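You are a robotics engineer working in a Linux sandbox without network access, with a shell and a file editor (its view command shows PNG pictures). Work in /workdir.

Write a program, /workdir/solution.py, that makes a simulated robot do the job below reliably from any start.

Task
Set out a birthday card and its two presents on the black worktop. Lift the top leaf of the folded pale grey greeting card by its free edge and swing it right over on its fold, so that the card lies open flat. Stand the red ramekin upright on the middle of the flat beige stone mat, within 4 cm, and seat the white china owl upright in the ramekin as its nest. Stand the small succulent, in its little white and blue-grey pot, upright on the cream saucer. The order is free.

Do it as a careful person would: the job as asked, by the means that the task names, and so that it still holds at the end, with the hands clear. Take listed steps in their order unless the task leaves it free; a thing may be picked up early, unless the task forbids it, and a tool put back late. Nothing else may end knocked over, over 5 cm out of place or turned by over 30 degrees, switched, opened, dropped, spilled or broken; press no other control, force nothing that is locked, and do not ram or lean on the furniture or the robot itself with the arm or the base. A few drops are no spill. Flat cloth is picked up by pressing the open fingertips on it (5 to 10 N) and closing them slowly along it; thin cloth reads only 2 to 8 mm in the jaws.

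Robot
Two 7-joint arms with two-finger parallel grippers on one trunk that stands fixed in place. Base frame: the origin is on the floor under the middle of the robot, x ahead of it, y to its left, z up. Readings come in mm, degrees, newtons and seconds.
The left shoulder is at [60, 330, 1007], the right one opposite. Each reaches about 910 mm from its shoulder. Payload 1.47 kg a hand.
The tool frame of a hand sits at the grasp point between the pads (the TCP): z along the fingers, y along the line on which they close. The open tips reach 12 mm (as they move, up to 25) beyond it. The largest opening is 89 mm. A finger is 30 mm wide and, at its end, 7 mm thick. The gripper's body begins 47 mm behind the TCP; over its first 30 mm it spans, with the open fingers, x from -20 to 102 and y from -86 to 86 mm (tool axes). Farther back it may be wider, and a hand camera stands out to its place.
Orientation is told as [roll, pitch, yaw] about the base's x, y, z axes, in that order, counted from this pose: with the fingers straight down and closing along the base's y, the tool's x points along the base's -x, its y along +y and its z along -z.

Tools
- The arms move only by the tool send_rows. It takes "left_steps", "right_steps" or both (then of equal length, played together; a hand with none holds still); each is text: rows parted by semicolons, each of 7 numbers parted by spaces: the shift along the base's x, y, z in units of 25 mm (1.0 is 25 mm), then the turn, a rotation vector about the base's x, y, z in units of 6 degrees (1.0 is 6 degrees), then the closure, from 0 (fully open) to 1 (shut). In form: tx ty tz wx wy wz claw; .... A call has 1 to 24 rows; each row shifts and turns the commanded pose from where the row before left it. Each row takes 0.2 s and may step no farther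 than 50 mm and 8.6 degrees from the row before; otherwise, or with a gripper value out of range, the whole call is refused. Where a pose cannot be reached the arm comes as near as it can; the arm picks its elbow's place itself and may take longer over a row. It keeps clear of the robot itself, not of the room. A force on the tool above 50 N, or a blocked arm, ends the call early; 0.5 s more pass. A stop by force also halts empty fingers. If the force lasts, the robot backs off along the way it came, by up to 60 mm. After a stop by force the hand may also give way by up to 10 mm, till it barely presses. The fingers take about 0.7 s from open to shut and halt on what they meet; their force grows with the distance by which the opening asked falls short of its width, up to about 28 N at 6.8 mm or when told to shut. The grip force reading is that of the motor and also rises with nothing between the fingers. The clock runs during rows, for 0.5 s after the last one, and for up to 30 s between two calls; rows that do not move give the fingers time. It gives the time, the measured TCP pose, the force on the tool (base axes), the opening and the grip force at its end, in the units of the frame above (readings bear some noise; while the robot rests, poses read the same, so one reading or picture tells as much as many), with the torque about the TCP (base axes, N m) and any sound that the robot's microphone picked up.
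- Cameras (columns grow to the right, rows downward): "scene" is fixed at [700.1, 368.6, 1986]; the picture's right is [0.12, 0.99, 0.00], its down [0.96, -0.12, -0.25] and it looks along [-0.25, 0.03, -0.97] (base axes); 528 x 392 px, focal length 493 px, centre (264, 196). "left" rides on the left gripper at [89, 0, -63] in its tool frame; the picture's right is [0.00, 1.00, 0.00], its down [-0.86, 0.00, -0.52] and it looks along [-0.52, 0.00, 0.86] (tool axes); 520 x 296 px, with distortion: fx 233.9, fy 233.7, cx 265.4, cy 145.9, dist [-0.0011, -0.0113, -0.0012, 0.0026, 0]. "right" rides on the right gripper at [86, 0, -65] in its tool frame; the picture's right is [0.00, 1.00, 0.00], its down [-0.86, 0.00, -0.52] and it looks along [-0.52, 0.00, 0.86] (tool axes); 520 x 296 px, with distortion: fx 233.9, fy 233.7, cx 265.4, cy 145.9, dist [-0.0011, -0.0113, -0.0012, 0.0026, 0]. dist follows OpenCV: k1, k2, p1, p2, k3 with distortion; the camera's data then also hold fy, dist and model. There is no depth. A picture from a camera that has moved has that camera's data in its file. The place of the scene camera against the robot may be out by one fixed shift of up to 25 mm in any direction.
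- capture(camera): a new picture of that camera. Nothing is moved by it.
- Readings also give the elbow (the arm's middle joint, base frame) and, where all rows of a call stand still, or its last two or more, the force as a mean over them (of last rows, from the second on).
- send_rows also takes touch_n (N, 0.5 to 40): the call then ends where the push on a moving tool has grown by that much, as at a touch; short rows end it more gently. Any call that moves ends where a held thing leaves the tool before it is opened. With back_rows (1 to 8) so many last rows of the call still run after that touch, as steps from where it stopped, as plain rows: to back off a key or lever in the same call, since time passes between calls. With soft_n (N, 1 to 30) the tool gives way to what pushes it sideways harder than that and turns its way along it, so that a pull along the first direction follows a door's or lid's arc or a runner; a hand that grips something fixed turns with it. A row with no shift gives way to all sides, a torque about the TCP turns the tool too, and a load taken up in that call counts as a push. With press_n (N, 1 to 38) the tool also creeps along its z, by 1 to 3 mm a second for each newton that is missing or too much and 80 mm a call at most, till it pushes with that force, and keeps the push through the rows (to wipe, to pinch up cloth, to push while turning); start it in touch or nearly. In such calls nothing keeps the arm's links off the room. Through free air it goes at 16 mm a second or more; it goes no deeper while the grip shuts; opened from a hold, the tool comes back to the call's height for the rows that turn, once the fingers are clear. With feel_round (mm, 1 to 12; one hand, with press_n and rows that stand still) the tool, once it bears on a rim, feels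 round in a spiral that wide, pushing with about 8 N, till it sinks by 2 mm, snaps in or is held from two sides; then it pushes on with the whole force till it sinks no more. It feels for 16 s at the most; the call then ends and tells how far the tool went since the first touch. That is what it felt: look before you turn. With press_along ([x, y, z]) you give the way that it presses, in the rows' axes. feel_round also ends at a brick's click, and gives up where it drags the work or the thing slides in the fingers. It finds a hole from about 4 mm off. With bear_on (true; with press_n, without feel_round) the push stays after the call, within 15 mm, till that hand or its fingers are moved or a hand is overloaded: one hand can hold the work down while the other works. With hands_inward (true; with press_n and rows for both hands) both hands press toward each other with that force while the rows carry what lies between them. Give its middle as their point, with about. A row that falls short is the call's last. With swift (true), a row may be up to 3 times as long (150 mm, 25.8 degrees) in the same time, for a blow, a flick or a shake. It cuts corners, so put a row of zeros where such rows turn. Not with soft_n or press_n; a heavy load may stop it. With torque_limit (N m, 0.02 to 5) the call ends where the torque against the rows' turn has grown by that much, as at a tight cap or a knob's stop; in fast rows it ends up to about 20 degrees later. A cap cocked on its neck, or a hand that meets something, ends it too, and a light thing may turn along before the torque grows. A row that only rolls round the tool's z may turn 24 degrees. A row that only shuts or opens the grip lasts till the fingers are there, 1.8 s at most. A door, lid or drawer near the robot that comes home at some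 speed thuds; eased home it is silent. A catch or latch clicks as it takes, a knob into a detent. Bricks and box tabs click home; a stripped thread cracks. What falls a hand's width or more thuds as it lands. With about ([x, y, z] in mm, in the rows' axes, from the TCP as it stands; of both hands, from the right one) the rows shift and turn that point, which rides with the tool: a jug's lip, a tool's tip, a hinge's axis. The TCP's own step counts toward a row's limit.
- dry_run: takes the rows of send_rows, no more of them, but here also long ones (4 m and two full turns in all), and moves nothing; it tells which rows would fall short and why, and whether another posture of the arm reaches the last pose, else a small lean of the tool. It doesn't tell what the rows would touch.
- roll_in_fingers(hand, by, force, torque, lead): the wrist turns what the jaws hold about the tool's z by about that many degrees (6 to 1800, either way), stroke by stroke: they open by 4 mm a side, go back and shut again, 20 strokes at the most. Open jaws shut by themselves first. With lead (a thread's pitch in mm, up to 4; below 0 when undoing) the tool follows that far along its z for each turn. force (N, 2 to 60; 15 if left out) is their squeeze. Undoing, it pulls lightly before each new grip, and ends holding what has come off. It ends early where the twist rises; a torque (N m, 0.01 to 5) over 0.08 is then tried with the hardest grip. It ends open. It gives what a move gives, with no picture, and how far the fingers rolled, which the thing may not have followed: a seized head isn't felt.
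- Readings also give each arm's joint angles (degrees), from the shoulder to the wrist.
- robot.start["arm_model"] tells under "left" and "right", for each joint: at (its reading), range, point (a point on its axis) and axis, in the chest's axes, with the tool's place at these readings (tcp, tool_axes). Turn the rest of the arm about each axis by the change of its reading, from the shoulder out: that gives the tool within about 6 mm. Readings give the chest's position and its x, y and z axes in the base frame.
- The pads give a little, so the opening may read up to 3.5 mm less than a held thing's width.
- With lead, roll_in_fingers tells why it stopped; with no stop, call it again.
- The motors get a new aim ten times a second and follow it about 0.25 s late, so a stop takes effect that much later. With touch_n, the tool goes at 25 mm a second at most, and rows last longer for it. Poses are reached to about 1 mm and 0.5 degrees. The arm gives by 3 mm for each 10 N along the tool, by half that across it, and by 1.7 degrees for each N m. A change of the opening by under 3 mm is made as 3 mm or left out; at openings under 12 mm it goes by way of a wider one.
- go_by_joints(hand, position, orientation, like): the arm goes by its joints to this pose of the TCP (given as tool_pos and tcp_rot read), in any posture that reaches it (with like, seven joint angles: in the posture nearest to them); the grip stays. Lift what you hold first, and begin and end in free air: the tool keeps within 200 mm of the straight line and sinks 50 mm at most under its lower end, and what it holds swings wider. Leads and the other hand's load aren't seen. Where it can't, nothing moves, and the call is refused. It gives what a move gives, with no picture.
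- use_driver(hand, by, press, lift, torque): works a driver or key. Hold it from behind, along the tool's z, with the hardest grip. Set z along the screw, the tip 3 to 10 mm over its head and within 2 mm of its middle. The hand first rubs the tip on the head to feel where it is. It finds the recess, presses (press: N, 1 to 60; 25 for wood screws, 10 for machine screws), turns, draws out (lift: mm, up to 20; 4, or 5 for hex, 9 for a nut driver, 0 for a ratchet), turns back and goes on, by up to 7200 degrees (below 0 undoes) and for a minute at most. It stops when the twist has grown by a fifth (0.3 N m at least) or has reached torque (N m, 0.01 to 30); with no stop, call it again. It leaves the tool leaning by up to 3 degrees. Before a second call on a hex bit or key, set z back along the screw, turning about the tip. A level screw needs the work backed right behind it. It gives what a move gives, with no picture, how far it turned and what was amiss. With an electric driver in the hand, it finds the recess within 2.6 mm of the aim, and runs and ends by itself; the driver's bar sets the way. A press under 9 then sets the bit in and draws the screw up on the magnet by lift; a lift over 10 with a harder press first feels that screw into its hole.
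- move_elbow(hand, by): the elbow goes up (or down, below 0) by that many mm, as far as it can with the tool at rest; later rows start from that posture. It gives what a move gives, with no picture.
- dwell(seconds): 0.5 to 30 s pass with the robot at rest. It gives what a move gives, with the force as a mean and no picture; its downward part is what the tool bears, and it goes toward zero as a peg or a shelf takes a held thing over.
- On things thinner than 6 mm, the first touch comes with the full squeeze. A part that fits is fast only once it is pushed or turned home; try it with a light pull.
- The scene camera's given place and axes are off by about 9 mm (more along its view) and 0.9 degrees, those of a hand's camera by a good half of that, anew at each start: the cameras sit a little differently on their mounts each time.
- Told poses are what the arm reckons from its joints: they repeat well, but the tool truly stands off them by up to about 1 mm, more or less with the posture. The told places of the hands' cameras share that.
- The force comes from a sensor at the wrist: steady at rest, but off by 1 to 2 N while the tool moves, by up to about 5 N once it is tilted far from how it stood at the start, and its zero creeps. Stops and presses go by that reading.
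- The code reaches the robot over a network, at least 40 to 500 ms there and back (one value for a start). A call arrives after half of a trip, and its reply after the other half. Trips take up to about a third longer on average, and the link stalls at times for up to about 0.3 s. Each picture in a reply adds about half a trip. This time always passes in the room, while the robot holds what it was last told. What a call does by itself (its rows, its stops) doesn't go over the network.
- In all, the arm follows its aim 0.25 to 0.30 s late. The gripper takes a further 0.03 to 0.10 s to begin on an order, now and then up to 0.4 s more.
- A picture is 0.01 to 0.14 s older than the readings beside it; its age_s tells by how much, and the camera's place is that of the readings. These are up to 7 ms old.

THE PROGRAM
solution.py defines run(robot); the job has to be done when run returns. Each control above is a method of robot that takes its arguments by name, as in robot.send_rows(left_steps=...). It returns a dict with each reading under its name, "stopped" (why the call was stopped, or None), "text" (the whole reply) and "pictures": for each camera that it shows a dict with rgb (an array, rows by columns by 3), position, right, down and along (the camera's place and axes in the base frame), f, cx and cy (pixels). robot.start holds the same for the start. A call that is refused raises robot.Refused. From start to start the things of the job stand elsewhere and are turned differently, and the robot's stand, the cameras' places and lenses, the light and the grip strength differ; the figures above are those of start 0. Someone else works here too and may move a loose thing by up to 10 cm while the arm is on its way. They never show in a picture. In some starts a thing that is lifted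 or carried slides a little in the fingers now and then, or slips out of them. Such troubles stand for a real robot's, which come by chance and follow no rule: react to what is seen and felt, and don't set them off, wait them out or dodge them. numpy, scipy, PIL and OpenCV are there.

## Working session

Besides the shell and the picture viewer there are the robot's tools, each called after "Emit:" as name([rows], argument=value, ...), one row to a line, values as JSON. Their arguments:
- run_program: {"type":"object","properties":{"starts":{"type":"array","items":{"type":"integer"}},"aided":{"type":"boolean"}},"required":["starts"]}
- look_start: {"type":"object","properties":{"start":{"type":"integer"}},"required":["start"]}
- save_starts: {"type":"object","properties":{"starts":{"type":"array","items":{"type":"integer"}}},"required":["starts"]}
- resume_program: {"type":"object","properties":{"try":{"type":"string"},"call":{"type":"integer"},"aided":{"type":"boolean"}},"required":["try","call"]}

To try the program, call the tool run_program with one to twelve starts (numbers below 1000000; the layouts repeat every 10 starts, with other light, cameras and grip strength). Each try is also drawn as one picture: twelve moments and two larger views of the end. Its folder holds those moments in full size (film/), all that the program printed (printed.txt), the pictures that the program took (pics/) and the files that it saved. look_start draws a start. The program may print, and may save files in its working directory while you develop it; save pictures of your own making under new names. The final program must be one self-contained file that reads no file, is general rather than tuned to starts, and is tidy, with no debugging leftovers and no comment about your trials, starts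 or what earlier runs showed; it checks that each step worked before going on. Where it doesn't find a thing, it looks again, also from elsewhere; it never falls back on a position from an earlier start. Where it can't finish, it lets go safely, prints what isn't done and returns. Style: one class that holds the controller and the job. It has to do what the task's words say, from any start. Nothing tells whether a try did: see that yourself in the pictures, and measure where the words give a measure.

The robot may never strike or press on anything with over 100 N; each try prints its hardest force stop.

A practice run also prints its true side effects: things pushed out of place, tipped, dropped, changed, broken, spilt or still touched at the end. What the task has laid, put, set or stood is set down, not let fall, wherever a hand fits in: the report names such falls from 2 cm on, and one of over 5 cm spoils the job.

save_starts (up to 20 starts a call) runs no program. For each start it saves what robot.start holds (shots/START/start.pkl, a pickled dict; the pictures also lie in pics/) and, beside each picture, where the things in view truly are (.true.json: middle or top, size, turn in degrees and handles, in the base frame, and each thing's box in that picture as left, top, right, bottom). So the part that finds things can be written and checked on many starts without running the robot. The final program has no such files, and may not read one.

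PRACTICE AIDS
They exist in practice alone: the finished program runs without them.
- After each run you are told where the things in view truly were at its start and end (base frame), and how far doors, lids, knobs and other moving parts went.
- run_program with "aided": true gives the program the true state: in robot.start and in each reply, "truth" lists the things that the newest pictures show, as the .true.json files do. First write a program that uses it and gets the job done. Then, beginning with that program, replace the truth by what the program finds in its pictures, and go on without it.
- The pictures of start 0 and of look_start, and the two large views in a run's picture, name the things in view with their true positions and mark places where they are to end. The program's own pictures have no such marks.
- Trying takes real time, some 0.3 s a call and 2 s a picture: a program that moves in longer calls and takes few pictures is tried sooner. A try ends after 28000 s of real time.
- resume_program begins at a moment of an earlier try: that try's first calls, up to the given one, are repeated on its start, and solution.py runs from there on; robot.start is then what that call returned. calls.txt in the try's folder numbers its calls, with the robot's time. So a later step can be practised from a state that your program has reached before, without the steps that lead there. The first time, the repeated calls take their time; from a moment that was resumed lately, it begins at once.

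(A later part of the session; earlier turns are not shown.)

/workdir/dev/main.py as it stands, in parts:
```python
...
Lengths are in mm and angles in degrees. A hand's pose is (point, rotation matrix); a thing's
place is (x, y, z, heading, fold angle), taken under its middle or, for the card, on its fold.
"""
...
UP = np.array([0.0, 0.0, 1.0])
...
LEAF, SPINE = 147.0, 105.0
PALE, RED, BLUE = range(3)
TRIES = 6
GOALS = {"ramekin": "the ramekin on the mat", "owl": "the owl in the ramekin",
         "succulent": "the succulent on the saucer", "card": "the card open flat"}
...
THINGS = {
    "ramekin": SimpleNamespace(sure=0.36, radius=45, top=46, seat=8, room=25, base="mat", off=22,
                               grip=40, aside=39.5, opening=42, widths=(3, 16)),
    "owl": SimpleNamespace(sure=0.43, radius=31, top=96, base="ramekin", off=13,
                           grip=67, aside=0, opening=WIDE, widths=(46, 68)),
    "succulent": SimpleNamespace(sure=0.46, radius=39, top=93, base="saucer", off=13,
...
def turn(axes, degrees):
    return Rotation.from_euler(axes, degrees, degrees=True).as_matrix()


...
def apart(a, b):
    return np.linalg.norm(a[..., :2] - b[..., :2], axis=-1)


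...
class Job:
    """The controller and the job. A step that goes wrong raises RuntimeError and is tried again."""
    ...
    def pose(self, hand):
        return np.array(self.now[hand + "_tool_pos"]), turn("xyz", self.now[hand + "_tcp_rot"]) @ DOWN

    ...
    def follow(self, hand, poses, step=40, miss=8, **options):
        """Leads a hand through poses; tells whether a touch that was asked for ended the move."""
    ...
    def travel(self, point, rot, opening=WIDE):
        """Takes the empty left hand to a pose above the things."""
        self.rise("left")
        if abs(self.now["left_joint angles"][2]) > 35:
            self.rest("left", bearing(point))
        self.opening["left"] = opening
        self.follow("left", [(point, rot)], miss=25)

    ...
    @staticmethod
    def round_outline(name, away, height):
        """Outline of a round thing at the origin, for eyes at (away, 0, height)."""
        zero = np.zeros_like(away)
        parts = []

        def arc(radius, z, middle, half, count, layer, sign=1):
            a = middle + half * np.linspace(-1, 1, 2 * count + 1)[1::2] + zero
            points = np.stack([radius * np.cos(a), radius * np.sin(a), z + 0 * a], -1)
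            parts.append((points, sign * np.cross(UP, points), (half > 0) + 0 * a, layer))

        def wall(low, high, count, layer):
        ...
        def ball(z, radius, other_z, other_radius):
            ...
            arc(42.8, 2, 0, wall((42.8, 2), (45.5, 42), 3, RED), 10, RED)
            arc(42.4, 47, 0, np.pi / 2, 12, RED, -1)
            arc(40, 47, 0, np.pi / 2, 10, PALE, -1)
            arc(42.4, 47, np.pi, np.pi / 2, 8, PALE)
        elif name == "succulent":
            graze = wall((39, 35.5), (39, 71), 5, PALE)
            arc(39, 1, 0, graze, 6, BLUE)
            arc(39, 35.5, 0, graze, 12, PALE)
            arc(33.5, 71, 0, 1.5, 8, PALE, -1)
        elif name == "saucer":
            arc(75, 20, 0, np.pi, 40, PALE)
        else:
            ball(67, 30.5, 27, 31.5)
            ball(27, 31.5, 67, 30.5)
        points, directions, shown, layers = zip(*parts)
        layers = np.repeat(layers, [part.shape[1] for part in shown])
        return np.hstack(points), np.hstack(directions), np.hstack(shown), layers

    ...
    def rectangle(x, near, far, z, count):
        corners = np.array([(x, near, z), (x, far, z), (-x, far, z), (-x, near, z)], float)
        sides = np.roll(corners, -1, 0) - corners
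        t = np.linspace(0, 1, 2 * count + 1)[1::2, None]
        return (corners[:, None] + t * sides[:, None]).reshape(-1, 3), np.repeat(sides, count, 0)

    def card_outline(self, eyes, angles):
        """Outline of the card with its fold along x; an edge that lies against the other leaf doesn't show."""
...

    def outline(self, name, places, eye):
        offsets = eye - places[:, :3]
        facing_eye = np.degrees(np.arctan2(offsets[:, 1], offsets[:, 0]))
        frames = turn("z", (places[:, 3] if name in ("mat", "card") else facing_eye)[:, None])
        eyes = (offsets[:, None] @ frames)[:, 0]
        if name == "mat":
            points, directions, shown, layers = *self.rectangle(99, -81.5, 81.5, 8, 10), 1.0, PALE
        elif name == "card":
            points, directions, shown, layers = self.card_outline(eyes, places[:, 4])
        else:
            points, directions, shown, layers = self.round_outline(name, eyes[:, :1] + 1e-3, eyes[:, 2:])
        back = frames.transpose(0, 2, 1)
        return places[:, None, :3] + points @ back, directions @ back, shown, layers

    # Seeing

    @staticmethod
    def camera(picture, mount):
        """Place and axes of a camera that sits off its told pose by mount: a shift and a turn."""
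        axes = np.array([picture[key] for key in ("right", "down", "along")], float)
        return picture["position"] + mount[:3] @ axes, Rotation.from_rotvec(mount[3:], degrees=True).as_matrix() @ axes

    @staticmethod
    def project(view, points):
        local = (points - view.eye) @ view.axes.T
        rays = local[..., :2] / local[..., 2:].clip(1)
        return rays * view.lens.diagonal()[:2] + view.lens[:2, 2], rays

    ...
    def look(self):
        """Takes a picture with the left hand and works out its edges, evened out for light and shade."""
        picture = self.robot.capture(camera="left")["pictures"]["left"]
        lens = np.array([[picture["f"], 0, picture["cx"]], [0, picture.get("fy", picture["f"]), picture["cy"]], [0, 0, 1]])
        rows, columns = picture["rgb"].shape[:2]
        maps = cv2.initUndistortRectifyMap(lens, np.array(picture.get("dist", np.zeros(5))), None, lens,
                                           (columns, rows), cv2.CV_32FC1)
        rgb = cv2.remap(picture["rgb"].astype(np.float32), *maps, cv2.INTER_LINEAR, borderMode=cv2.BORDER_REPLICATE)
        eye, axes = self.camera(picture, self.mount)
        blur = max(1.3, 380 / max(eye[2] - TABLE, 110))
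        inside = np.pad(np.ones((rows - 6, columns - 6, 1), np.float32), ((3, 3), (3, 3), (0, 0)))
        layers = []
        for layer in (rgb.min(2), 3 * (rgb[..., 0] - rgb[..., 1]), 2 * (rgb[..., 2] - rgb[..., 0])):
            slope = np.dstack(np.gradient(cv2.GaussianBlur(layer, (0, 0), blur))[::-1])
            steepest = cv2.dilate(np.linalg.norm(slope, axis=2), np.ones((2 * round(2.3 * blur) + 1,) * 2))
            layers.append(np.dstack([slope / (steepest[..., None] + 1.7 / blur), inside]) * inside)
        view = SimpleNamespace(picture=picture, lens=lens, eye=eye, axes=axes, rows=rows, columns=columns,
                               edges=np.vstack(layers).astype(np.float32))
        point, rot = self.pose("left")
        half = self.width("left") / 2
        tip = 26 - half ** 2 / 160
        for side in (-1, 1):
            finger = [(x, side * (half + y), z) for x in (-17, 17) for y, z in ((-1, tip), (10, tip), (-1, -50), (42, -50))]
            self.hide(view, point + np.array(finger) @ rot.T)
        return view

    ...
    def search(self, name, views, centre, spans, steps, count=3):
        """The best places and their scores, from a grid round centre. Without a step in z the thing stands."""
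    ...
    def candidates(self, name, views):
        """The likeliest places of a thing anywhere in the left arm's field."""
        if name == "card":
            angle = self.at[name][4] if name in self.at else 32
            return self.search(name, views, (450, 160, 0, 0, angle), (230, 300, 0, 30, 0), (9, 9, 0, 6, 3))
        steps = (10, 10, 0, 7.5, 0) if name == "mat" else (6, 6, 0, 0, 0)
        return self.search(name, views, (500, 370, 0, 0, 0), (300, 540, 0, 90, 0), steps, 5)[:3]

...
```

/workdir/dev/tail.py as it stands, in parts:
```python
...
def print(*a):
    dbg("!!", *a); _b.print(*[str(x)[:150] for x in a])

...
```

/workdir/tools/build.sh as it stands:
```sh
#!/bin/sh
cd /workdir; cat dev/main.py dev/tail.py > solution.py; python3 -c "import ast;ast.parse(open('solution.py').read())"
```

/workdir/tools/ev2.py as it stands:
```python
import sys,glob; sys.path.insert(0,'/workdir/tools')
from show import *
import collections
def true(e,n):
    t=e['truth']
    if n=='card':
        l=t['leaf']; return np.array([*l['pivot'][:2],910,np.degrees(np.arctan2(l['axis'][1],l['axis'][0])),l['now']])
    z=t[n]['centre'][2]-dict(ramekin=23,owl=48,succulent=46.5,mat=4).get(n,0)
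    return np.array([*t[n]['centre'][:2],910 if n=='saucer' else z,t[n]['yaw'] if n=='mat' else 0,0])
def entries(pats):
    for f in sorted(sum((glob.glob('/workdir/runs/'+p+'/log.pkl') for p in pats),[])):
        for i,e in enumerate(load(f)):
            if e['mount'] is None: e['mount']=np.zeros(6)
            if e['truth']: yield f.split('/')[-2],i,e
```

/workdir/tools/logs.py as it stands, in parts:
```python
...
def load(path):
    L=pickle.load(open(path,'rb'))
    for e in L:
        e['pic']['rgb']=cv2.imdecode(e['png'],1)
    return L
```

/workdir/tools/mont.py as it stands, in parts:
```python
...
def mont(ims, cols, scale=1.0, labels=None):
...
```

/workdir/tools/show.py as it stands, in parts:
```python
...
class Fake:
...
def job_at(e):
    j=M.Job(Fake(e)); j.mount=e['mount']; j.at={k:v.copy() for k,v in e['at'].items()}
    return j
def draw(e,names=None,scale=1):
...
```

```bash
cd /workdir; grep -n "13[0-9]\.[0-9] s\|14[0-9]\.[0-9] s" runs/014_start74/calls.txt; python3 - <<'EOF'
import sys; sys.path.insert(0,'/workdir/tools')
from ev2 import *
import pickle
L=pickle.load(open(f'runs/014_start74/log.pkl','rb'))
pickle.dump(L[:60],open(f'runs/014_start74/log.pkl','wb'))
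L=load(f'runs/014_start74/log.pkl')
print(L[34]['truth']['owl']); print(L[31]['truth']['owl'])
for i in range(35,60): print(i,L[i]['tag'][:14],np.round(L[i]['state']['left_tool_pos']).tolist(),end='; ')
ims=[np.ascontiguousarray(L[i]['pic']['rgb'][...,::-1]) for i in (31,33,34)]
cv2.imwrite('view/a.png',mont(ims,3,1.0))
EOF
```

```text
66:66 131.1 s send_rows
67:67 131.5 s capture
68:68 134.0 s send_rows
69:69 134.4 s capture
70:70 136.8 s send_rows
71:71 137.2 s capture
72:72 140.6 s send_rows
73:73 142.4 s send_rows
74:74 144.0 s send_rows
75:75 146.1 s go_by_joints
76:76 148.1 s go_by_joints
77:77 149.8 s send_rows
616:616 1132.5 s send_rows
617:617 1132.8 s capture
618:618 1135.0 s send_rows
619:619 1135.4 s capture
620:620 1138.5 s send_rows
621:621 1139.0 s capture
622:622 1141.4 s go_by_joints
623:623 1144.2 s send_rows
624:624 1144.6 s capture
625:625 1146.8 s send_rows
626:626 1147.2 s capture
{'name': 'white china owl', 'centre': [646.0, 648.0, 940.0], 'size': [62.0, 62.0, 96.0], 'yaw': -3.0, 'tilt': 93, 'foot_top_z': [901.0, 979.0]}
{'name': 'white china owl', 'centre': [647.0, 666.0, 987.0], 'size': [62.0, 62.0, 96.0], 'yaw': 96.0, 'tilt': 0, 'foot_top_z': [939.0, 1035.0]}
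35 view<inspect<f [553.0, 718.0, 1136.0]; 36 view<inspect<f [517.0, 782.0, 1113.0]; 37 view<inspect<f [549.0, 738.0, 1133.0]; 38 survey<find<at [354.0, 257.0, 1287.0]; 39 survey<find<at [341.0, 444.0, 1286.0]; 40 survey<find<at [220.0, 587.0, 1288.0]; 41 view<inspect<f [589.0, 658.0, 1133.0]; 42 view<inspect<f [558.0, 717.0, 1112.0]; 43 view<inspect<f [572.0, 674.0, 1127.0]; 44 view<inspect<f [727.0, 476.0, 1122.0]; 45 view<inspect<f [724.0, 562.0, 1082.0]; 46 view<inspect<f [721.0, 501.0, 1113.0]; 47 view<inspect<f [516.0, 216.0, 1140.0]; 48 view<inspect<f [529.0, 224.0, 1140.0]; 49 view<inspect<f [520.0, 220.0, 1140.0]; 50 survey<find<at [185.0, 641.0, 1287.0]; 51 survey<find<at [325.0, 536.0, 1287.0]; 52 survey<find<at [393.0, 359.0, 1287.0]; 53 survey<find<at [352.0, 162.0, 1287.0]; 54 view<inspect<f [726.0, 482.0, 1120.0]; 55 view<inspect<f [720.0, 571.0, 1082.0]; 56 view<inspect<f [719.0, 509.0, 1114.0]; 57 view<inspect<f [509.0, 79.0, 1140.0]; 58 view<inspect<f [525.0, 83.0, 1140.0]; 59 view<inspect<f [515.0, 82.0, 1140.0]; 
```

View /workdir/view/a.png

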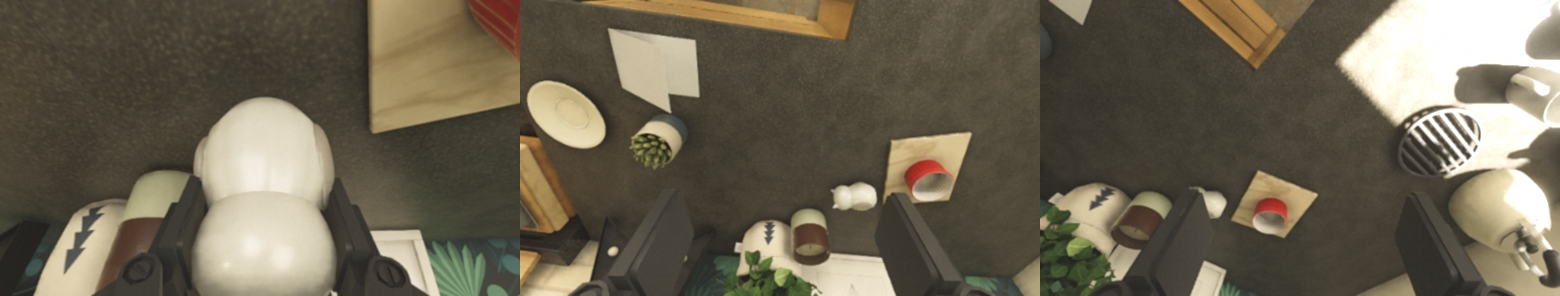

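```bash
cd /workdir; python3 - <<'EOF'
import sys; sys.path.insert(0,'/workdir/tools')
from ev2 import *
def crop(e,half=62):
    j=job_at(e); v=j.look(); c=np.array(e['truth']['owl']['centre'])
    ray=c-v.eye; d=np.linalg.norm(ray); ray/=d
    right=np.cross(ray,[0,0,1.]); right/=np.linalg.norm(right); up=np.cross(right,ray)
    g=np.linspace(-half,half,248); P=c+g[None,:,None]*right-g[:,None,None]*up
    px=j.project(v,P)[0].astype(np.float32)
    return cv2.remap(np.ascontiguousarray(e['pic']['rgb'][...,::-1]),px[...,0],px[...,1],cv2.INTER_CUBIC), d, np.degrees(np.arcsin(-ray[2])), (np.degrees(np.arctan2(-ray[1],-ray[0]))-e['truth']['owl']['yaw'])%360, px
ims=[];lab=[]
L=load('runs/014_start74/log.pkl')
for i in (41,42,43,45):
    im,d,el,az,_=crop(L[i]); ims.append(im); lab.append(f'lying {d:.0f} el{el:.0f}')
c=[]
for r,i,e in entries(['013_*','014_start7[02]','014_start63']):
    if not e['mount'].any() or e['truth']['owl']['centre'][2]!=958: continue
    pt=np.array(e['state']['left_tool_pos'])
    if pt[2]>1010: continue
    im,d,el,az,px=crop(e)
    j=job_at(e); v=j.look(); m=cv2.remap(v.edges[:v.rows,:,2],px[...,0],px[...,1],cv2.INTER_LINEAR)[20:-20,50:-50].mean()
    if m>0.8 and el<50: c.append((el,d,az,im))
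c.sort(key=lambda x:x[0]); print(len(c))
for el,d,az,im in c[:8]: ims.append(im); lab.append(f'{d:.0f} el{el:.0f} az{az:.0f}')
cv2.imwrite('view/a.png',mont(ims,6,1.0,lab))
EOF
```

```text
13
```

View /workdir/view/a.png

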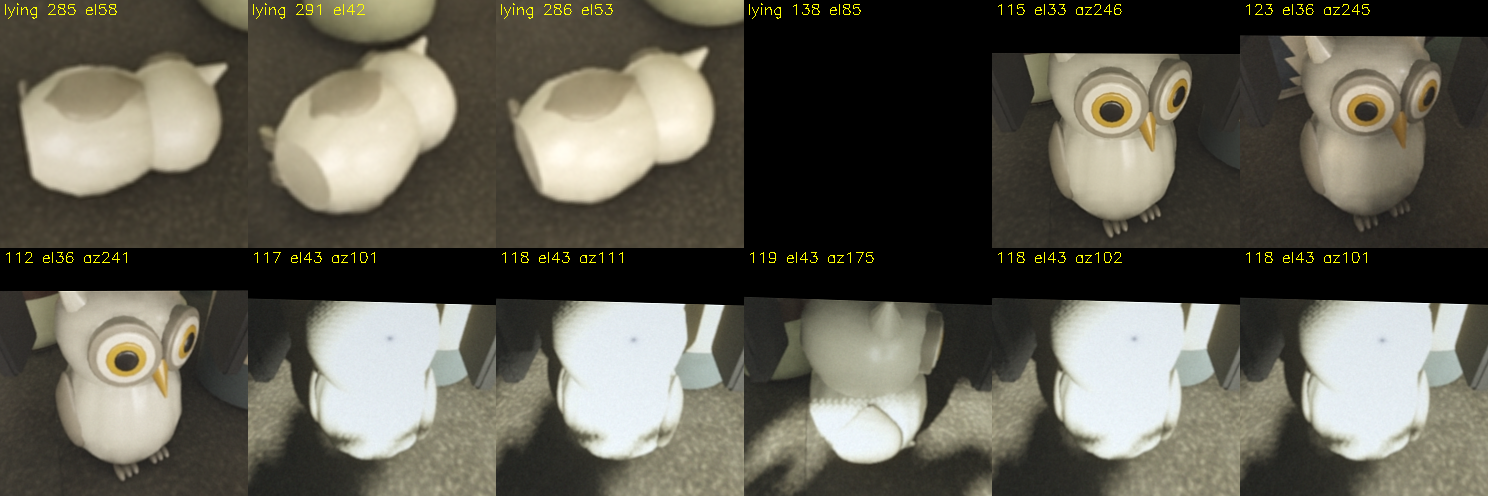

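```bash
cd /workdir; cp dev/main.py dev/main_v2.py; python3 - <<'EOF'
s=open('dev/main.py').read()
def rep(a,b,n=1):
    global s
    assert s.count(a)==n,(a,s.count(a))
    s=s.replace(a,b)
rep('''place is (x, y, z, heading, fold angle), taken under its middle or, for the card, on its fold.''',
'''place is (x, y, z, heading, angle), taken under its middle or, for the card, on its fold. The angle
is that of the card's top leaf, or the tilt of a present: 0, or 90 if it has fallen on its side.''')
rep('''    def round_outline(name, away, height):
        """Outline of a round thing at the origin, for eyes at (away, 0, height)."""''','''    def round_outline(name, fallen, away, height):
        """Outline of a round thing that stands at the origin, for eyes at (away, 0, height)."""''')
rep('''            arc(33.5, 71, 0, 1.5, 8, PALE, -1)
''','''            arc(*((39, 71) if fallen else (33.5, 71)), 0, 1.5, 8, PALE, -1)
''')
rep('''        else:
            ball(67, 30.5, 27, 31.5)
''','''        elif fallen:
            graze = wall((21, 0), (30, 16), 2, PALE)
            wall((30, 16), (31.5, 33), 2, PALE)
            wall((31.5, 33), (25, 57), 3, PALE)
            below = height < 0
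            arc(21, 0, np.pi * below, np.where(below, np.pi - graze, graze), 8, PALE)
            ball(68, 28.5, 35, 31.5)
        else:
            ball(67, 30.5, 27, 31.5)
''')
i=s.index('    def outline(self, name, places, eye):'); j=s.index('    # Seeing')
s=s[:i]+'''    def outline(self, name, places, eye):
        origins, frames = places[:, :3], turn("z", places[:, 3:4])
        fallen = name != "card" and places[0, 4] > 0
        if fallen:
            frames = frames @ turn("y", 90)
            origins = origins + THINGS[name].radius * UP - THINGS[name].top / 2 * frames[..., 2]
        eyes = ((eye - origins)[:, None] @ frames)[:, 0]
        if name == "mat":
            points, directions, shown, layers = *self.rectangle(99, -81.5, 81.5, 8, 10), 1.0, PALE
        elif name == "card":
            points, directions, shown, layers = self.card_outline(eyes, places[:, 4])
        else:
            frames = frames @ turn("z", np.degrees(np.arctan2(eyes[:, 1:2], eyes[:, :1])))
            away = np.hypot(eyes[:, :1], eyes[:, 1:2]) + 1e-3
            points, directions, shown, layers = self.round_outline(name, fallen, away, eyes[:, 2:])
        back = frames.transpose(0, 2, 1)
        return origins[:, None] + points @ back, directions @ back, shown, layers

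'''+s[j:]
rep('''        view = SimpleNamespace(picture=picture''','''        redness = cv2.dilate(cv2.blur(rgb[..., 0] - 1.45 * rgb[..., 1], (2, 2)), np.ones((9, 9)))
        layers[RED][..., :2] *= (redness[..., None] / 10).clip(0, 1)
        view = SimpleNamespace(picture=picture''')
rep('''        """The likeliest places of a thing anywhere in the left arm's field."""
''','''        """The likeliest places of a thing anywhere in the left arm's field. Uncalibrated views are taken singly."""
        if len(views) > 1 and not self.mount.any():
            return sorted((self.candidates(name, [view])[0] for view in views), key=lambda pair: -pair[1])
''')
rep('self.follow("left", [(point, rot)], miss=25)','self.follow("left", [(point, rot)], miss=np.inf)')
open('dev/main.py','w').write(s)
EOF
python3 - <<'EOF'
import sys; sys.path.insert(0,'/workdir/tools')
from ev2 import *
import main_v2 as O
# initial ramekin search, old vs new close-up scores
for f in sorted(glob.glob('runs/01[034]_*/log.pkl')):
    L=load(f)[:8]; vs=[]
    for e in L: e['mount']=np.zeros(6)
    for e in L[:3]: j=job_at(e); vs.append(j.look())
    p=true(L[0],'ramekin'); c=j.candidates('ramekin',vs)
    out=[(int(M.apart(q,p)),round(float(s),2)) for q,s in c]
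    cl=[]
    for e in L[3:8]:
        j=job_at(e); q=e['at']['ramekin']; a=j.search('ramekin',[j.look()],q,(28,28,12,0,0),(4,4,6,0,0))[0][1]
        o=O.Job(Fake(e)); b=o.search('ramekin',[o.look()],q,(28,28,12,0,0),(4,4,6,0,0))[0][1]; cl.append(f'{a:.2f}/{b:.2f}')
    print(f[5:16],out,' '.join(cl))
EOF
```

```text
010_start54 [(9, 0.69), (5, 0.65), (6, 0.64)] 0.79/0.79 0.78/0.78 0.78/0.79 0.78/0.80 0.79/0.79
010_start60 [(10, 0.67), (11, 0.61), (12, 0.55)] 0.70/0.75 0.65/0.71 0.67/0.74 0.66/0.73 0.71/0.74
013_start61 [(4, 0.41), (4, 0.4), (4, 0.29)] 0.45/0.68 0.53/0.65 0.61/0.71 0.63/0.73 0.50/0.71
013_start62 [(5, 0.67), (4, 0.64), (3, 0.64)] 0.79/0.79 0.78/0.78 0.78/0.78 0.76/0.76 0.81/0.81
013_start63 [(1, 0.37), (2, 0.28), (230, 0.16)] 0.27/0.67 0.47/0.66 0.44/0.69 0.59/0.72 0.27/0.66
013_start65 [(8, 0.4), (14, 0.38), (20, 0.36)] 0.58/0.70 0.55/0.66 0.43/0.71 0.55/0.71 0.58/0.70
013_start66 [(7, 0.6), (4, 0.58), (6, 0.55)] 0.73/0.73 0.66/0.66 0.76/0.76 0.77/0.77 0.77/0.77
013_start67 [(2, 0.67), (4, 0.63), (8, 0.61)] 0.79/0.79 0.77/0.77 0.77/0.78 0.78/0.78 0.80/0.80
014_start63 [(1, 0.36), (2, 0.27), (230, 0.19)] 0.27/0.68 0.49/0.66 0.44/0.69 0.57/0.71 0.27/0.66
014_start68 [(10, 0.66), (11, 0.62), (10, 0.61)] 0.19/0.39 0.19/0.49 0.16/0.37 0.20/0.40 0.11/0.38
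014_start69 [(9, 0.72), (10, 0.69), (11, 0.48)] 0.22/0.44 0.20/0.51 0.20/0.46 0.07/0.43 0.20/0.38
014_start70 [(0, 0.75), (1, 0.66), (5, 0.64)] 0.78/0.78 0.77/0.77 0.76/0.76 0.76/0.76 0.80/0.80
014_start72 [(5, 0.69), (8, 0.66), (9, 0.65)] 0.78/0.78 0.75/0.75 0.74/0.74 0.73/0.73 0.79/0.79
014_start74 [(2, 0.7), (4, 0.67), (7, 0.63)] 0.78/0.78 0.75/0.75 0.80/0.80 0.79/0.79 0.80/0.80
```

```bash
cd /workdir; python3 - <<'EOF'
s=open('dev/main.py').read()
a='''        redness = cv2.dilate(cv2.blur(rgb[..., 0] - 1.45 * rgb[..., 1], (2, 2)), np.ones((9, 9)))
        layers[RED][..., :2] *= (redness[..., None] / 10).clip(0, 1)
'''
b='''        redness = cv2.dilate(cv2.blur(rgb @ REDNESS, (2, 2)), np.ones((9, 9)))
        layers[RED][..., :2] *= (redness[..., None] / 10).clip(0, 1)
'''
assert a in s
s=s.replace(a,b).replace("PALE, RED, BLUE = range(3)\n","PALE, RED, BLUE = range(3)\nREDNESS = np.array([0.9, -1.6, 0.6])\n")
open('dev/main.py','w').write(s)
EOF
python3 - <<'EOF'
import sys; sys.path.insert(0,'/workdir/tools')
from ev2 import *
data=[]
for f in sorted(glob.glob('runs/01[034]_*/log.pkl')):
    L=load(f)[3:8]
    for e in L:
        e['mount']=np.zeros(6); data.append((f[5:16],e,M.apart(e['at']['ramekin'],true(e,'ramekin'))<30))
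for k,c in [(0,.1),(0,.2),(.3,.1),(.3,.15),(.6,.05),(.6,.1),(1,0),(1,.05),(1,.1)]:
    M.REDNESS=np.array([1-c,-1-k,k]); T=[];F=[]
    for r,e,ok in data:
        j=job_at(e); a=j.search('ramekin',[j.look()],e['at']['ramekin'],(28,28,12,0,0),(4,4,6,0,0))[0][1]
        (T if ok else F).append(a)
    print(k,c,np.sort(T)[:6].round(2),np.sort(F)[-4:].round(2))
EOF
```

```text
0 0.1 [0.6  0.62 0.62 0.64 0.64 0.64] [0.24 0.25 0.26 0.29]
0 0.2 [0.48 0.5  0.52 0.52 0.57 0.58] [0.2  0.2  0.2  0.22]
0.3 0.1 [0.58 0.6  0.6  0.61 0.63 0.63] [0.2  0.2  0.2  0.22]
0.3 0.15 [0.53 0.54 0.57 0.58 0.59 0.6 ] [0.2  0.2  0.2  0.22]
0.6 0.05 [0.62 0.63 0.63 0.64 0.64 0.64] [0.2  0.2  0.2  0.22]
0.6 0.1 [0.56 0.58 0.59 0.6  0.61 0.62] [0.2  0.2  0.2  0.22]
1 0 [0.65 0.65 0.65 0.66 0.66 0.66] [0.2  0.2  0.2  0.22]
1 0.05 [0.61 0.61 0.62 0.63 0.63 0.63] [0.2  0.2  0.2  0.22]
1 0.1 [0.55 0.56 0.58 0.59 0.6  0.6 ] [0.2  0.2  0.2  0.22]
```

```bash
cd /workdir; sed -i '/^REDNESS/d; s/rgb @ REDNESS/rgb @ [1, -2, 1]/' dev/main.py; python3 - <<'EOF'
import sys,time; sys.path.insert(0,'/workdir/tools')
from ev2 import *
L=load('runs/014_start74/log.pkl')
def hyp(j,name,vs,c):
    up=j.search(name,vs,[*c[:3],0,0],(70,70,0,0,0),(4,4,0,0,0))[0]
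    ly=j.search(name,vs,[*c[:3],0,90],(63,63,0,180,0),(7,7,0,15,0),6)
    return up,ly
ims=[]
for idx in ([41],[42],[43],[41,42],[38,39,40]):
    vs=[]
    for i in idx: j=job_at(L[i]); vs.append(j.look())
    t0=time.time(); up,ly=hyp(j,'owl',vs,[640,660,910])
    rev=j.search('owl',vs,ly[0][0]+[0,0,0,180,0],(12,12,0,15,0),(4,4,0,7.5,0))[0]
    print(idx,'up %.2f'%up[1],'lying',ly[0][0].round(1).tolist(),'%.2f'%ly[0][1],'reversed %.2f'%rev[1],'%.1fs'%(time.time()-t0))
    if len(idx)==1:
        e=L[idx[0]]; e['at']={'owl':ly[0][0]}; im=draw(e); c=j.project(vs[0],ly[0][0][:3]+30*M.UP)[0].astype(int); ims.append(im[max(c[1]-65,0):c[1]+65,c[0]-80:c[0]+80])
cv2.imwrite('view/a.png',mont(ims,3,3.0))
R=collections.defaultdict(list)
for r,i,e in entries(['013_*','014_start7[02]','014_start63']):
    if not e['mount'].any() or 'inspect' not in e['tag']: continue
    j=job_at(e); v=j.look()
    for n in ('owl','succulent'):
        p=true(e,n); px=j.project(v,p[:3]+47*M.UP)[0]
        if np.abs(px-[265,48+0]).max()<200 and abs(px[0]-265)<15 and abs(px[1]-170)<25:
            up,ly=hyp(j,n,[v],p); R[n,p[2]>913].append((round(float(up[1]),2),round(float(ly[0][1]),2)))
for k,v in R.items(): print(k,v)
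EOF
```

```text
[41] up 0.22 lying [645.7, 647.3, 910.0, -76.9, 90.0] 0.74 reversed 0.47 0.7s
[42] up 0.25 lying [643.5, 655.2, 910.0, 104.1, 90.0] 0.58 reversed 0.45 0.7s
[43] up 0.32 lying [644.4, 653.0, 910.0, 107.8, 90.0] 0.49 reversed 0.55 0.7s
[41, 42] up 0.23 lying [645.7, 647.3, 910.0, -76.9, 90.0] 0.59 reversed 0.49 1.5s
[38, 39, 40] up 0.40 lying [645.2, 645.6, 910.0, -77.8, 90.0] 0.71 reversed 0.50 2.2s
```

View /workdir/view/a.png

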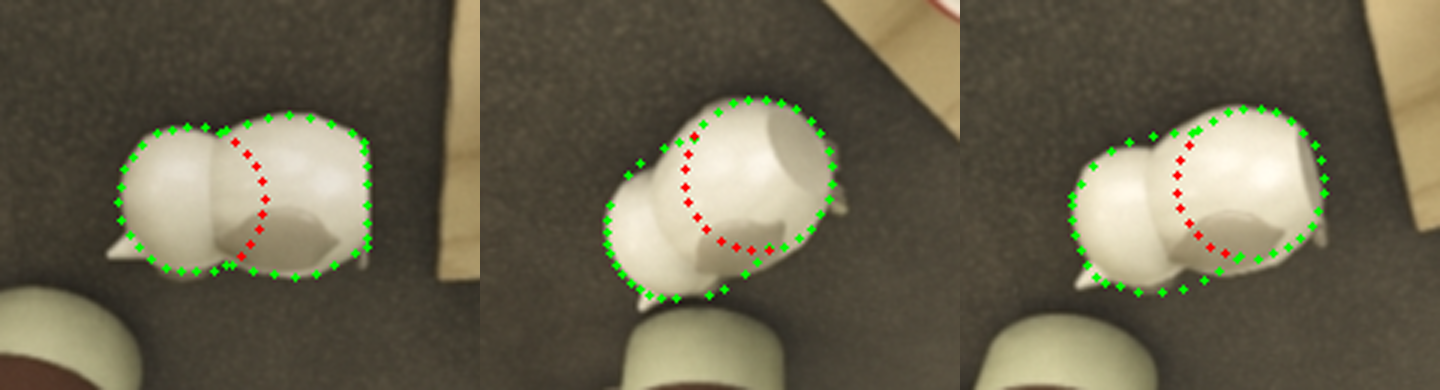

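```bash
cd /workdir; python3 - <<'EOF'
s=open('dev/main.py').read()
def rep(a,b,n=1):
    global s
    assert s.count(a)==n,(a,s.count(a))
    s=s.replace(a,b)
rep('''            below = height < 0
            arc(21, 0, np.pi * below, np.where(below, np.pi - graze, graze), 8, PALE)
''','''            arc(21, 0, 0, graze * (height > 0), 7, PALE)
            arc(21, 0, np.pi, (np.pi - graze) * (height <= 0), 7, PALE, -1)
''')
open('dev/main.py','w').write(s)
EOF
python3 - <<'EOF'
import sys,time; sys.path.insert(0,'/workdir/tools')
from ev2 import *
L=load('runs/014_start74/log.pkl')
def hyp(j,name,vs,c):
    up=j.search(name,vs,[*c[:3],0,0],(70,70,0,0,0),(4,4,0,0,0))[0]
    ly=j.search(name,vs,[*c[:3],0,90],(63,63,0,180,0),(7,7,0,15,0),6)
    return up,ly
for idx in ([41],[42],[43],[41,42],[38,39,40]):
    vs=[]
    for i in idx: j=job_at(L[i]); vs.append(j.look())
    t0=time.time(); up,ly=hyp(j,'owl',vs,[640,660,910])
    rev=j.search('owl',vs,ly[0][0]+[0,0,0,180,0],(12,12,0,15,0),(4,4,0,7.5,0))[0]
    print(idx,'up %.2f'%up[1],'lying',ly[0][0].round(1).tolist(),'%.2f'%ly[0][1],'reversed %.2f'%rev[1],'%.1fs'%(time.time()-t0))
R=collections.defaultdict(list)
for r,i,e in entries(['013_*','014_start7[02]','014_start63']):
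    if not e['mount'].any() or 'inspect' not in e['tag']: continue
    j=job_at(e); v=j.look(); pt,rot=j.pose('left')
    for n in ('owl','succulent'):
        p=true(e,n); ray=p[:3]+47*M.UP-v.eye; ray=ray@rot/np.linalg.norm(ray)
        if ray@[-.42,0,.91]>0.999:
            up,ly=hyp(j,n,[v],p); R[n,bool(p[2]>913)].append('%.2f/%.2f'%(up[1],ly[0][1]))
for k,v in R.items(): print(k,*v)
EOF
python3 - <<'EOF'
import pickle
s=pickle.load(open('/workdir/shots/0/start.pkl','rb'))
print([(j['range']) for j in s['arm_model']['left']['joints']] if 'joints' in s['arm_model']['left'] else s['arm_model']['left'])
EOF
```

```text
[41] up 0.22 lying [645.7, 647.3, 910.0, -76.9, 90.0] 0.74 reversed 0.47 0.8s
[42] up 0.25 lying [645.2, 647.8, 910.0, -77.8, 90.0] 0.75 reversed 0.58 0.8s
[43] up 0.32 lying [645.7, 647.3, 910.0, -76.9, 90.0] 0.76 reversed 0.49 0.5s
[41, 42] up 0.23 lying [645.7, 647.3, 910.0, -76.9, 90.0] 0.74 reversed 0.48 1.1s
[38, 39, 40] up 0.40 lying [645.2, 645.6, 910.0, -77.8, 90.0] 0.71 reversed 0.60 2.0s
('owl', False) 0.63/0.42 0.62/0.36 0.67/0.38 0.55/0.39 0.55/0.44 0.55/0.45 0.55/0.44 0.54/0.44 0.55/0.44 0.68/0.42 0.50/0.40 0.47/0.38 0.69/0.38 0.54/0.40 0.63/0.41 0.63/0.36
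('owl', True) 0.49/0.40 0.49/0.45 0.56/0.45 0.44/0.46 0.62/0.44 0.48/0.39 0.47/0.39 0.51/0.38 0.54/0.41 0.41/0.47 0.46/0.41
('succulent', False) 0.71/0.26 0.72/0.21 0.75/0.35 0.78/0.22 0.43/0.27 0.65/0.24 0.45/0.25 0.67/0.30 0.81/0.25 0.76/0.26 0.70/0.22 0.68/0.17
('succulent', True) 0.63/0.29 0.67/0.23 0.59/0.25 0.64/0.24 0.62/0.27 0.67/0.27 0.62/0.27 0.65/0.24 0.66/0.26
{'at': [-57.9, -22.35, 17.33, 108.26, 6.51, 93.14, 138.56], 'range': [[-175.0, 175.0], [-116.0, 118.0], [-175.0, 175.0], [-3.0, 181.0], [-175.0, 175.0], [-95.0, 178.0], [-175.0, 175.0]], 'point': [[60.0, 330.0, 0.0], [60.0, 330.0, 0.0], [0.8, 235.6, 271.0], [38.7, 266.6, 290.0], [297.7, 483.5, 385.7], [297.7, 483.5, 385.7], [354.7, 533.8, 288.8]], 'axis': [[0.0, 0.0, -1.0], [-0.8471, 0.5314, 0.0], [0.2021, 0.3221, -0.9249], [-0.6622, 0.7407, 0.1133], [-0.7485, -0.6608, -0.0549], [-0.6618, 0.7497, 0.0001], [-0.0001, -0.0003, 1.0]], 'slides': [False, False, False, False, False, False, False], 'tcp': [354.7, 533.9, 139.0], 'tool_axes': [[-1.0, 0.0001, -0.0001], [0.0001, 1.0, 0.0003], [0.0001, 0.0003, -1.0]]}
```

```bash
cd /workdir; ls; ls dev tools runs | head -120; wc -l dev/main.py
```

```text
dev
pics
runs
shots
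solution.py
start0
tools
view
dev:
base.py
e1.py
e2.py
e3.py
e4.py
e5.py
est.pkl
m1.py
m2.py
m3.py
main.py
main_v1.py
main_v2.py
mounts.pkl
tail.py
vis.py

runs:
002_start14
003_start15
004_start15
005_start13
006_start13
007_start20
007_start21
007_start24
008_start20
008_start32
008_start33
009_start33
009_start35
009_start36
009_start37
009_start38
009_start39
009_start41
009_start44
009_start50
009_start52
010_start54
010_start60
011_start59
012_start54
013_start61
013_start62
013_start63
013_start65
013_start66
013_start67
014_start63
014_start68
014_start69
014_start70
014_start72
014_start74

tools:
build.sh
cam.py
cases.py
ev.py
ev2.py
kin.py
logs.py
mont.py
ov1.py
ov2.py
r1.py
show.py
truemount.py
829 dev/main.py
```

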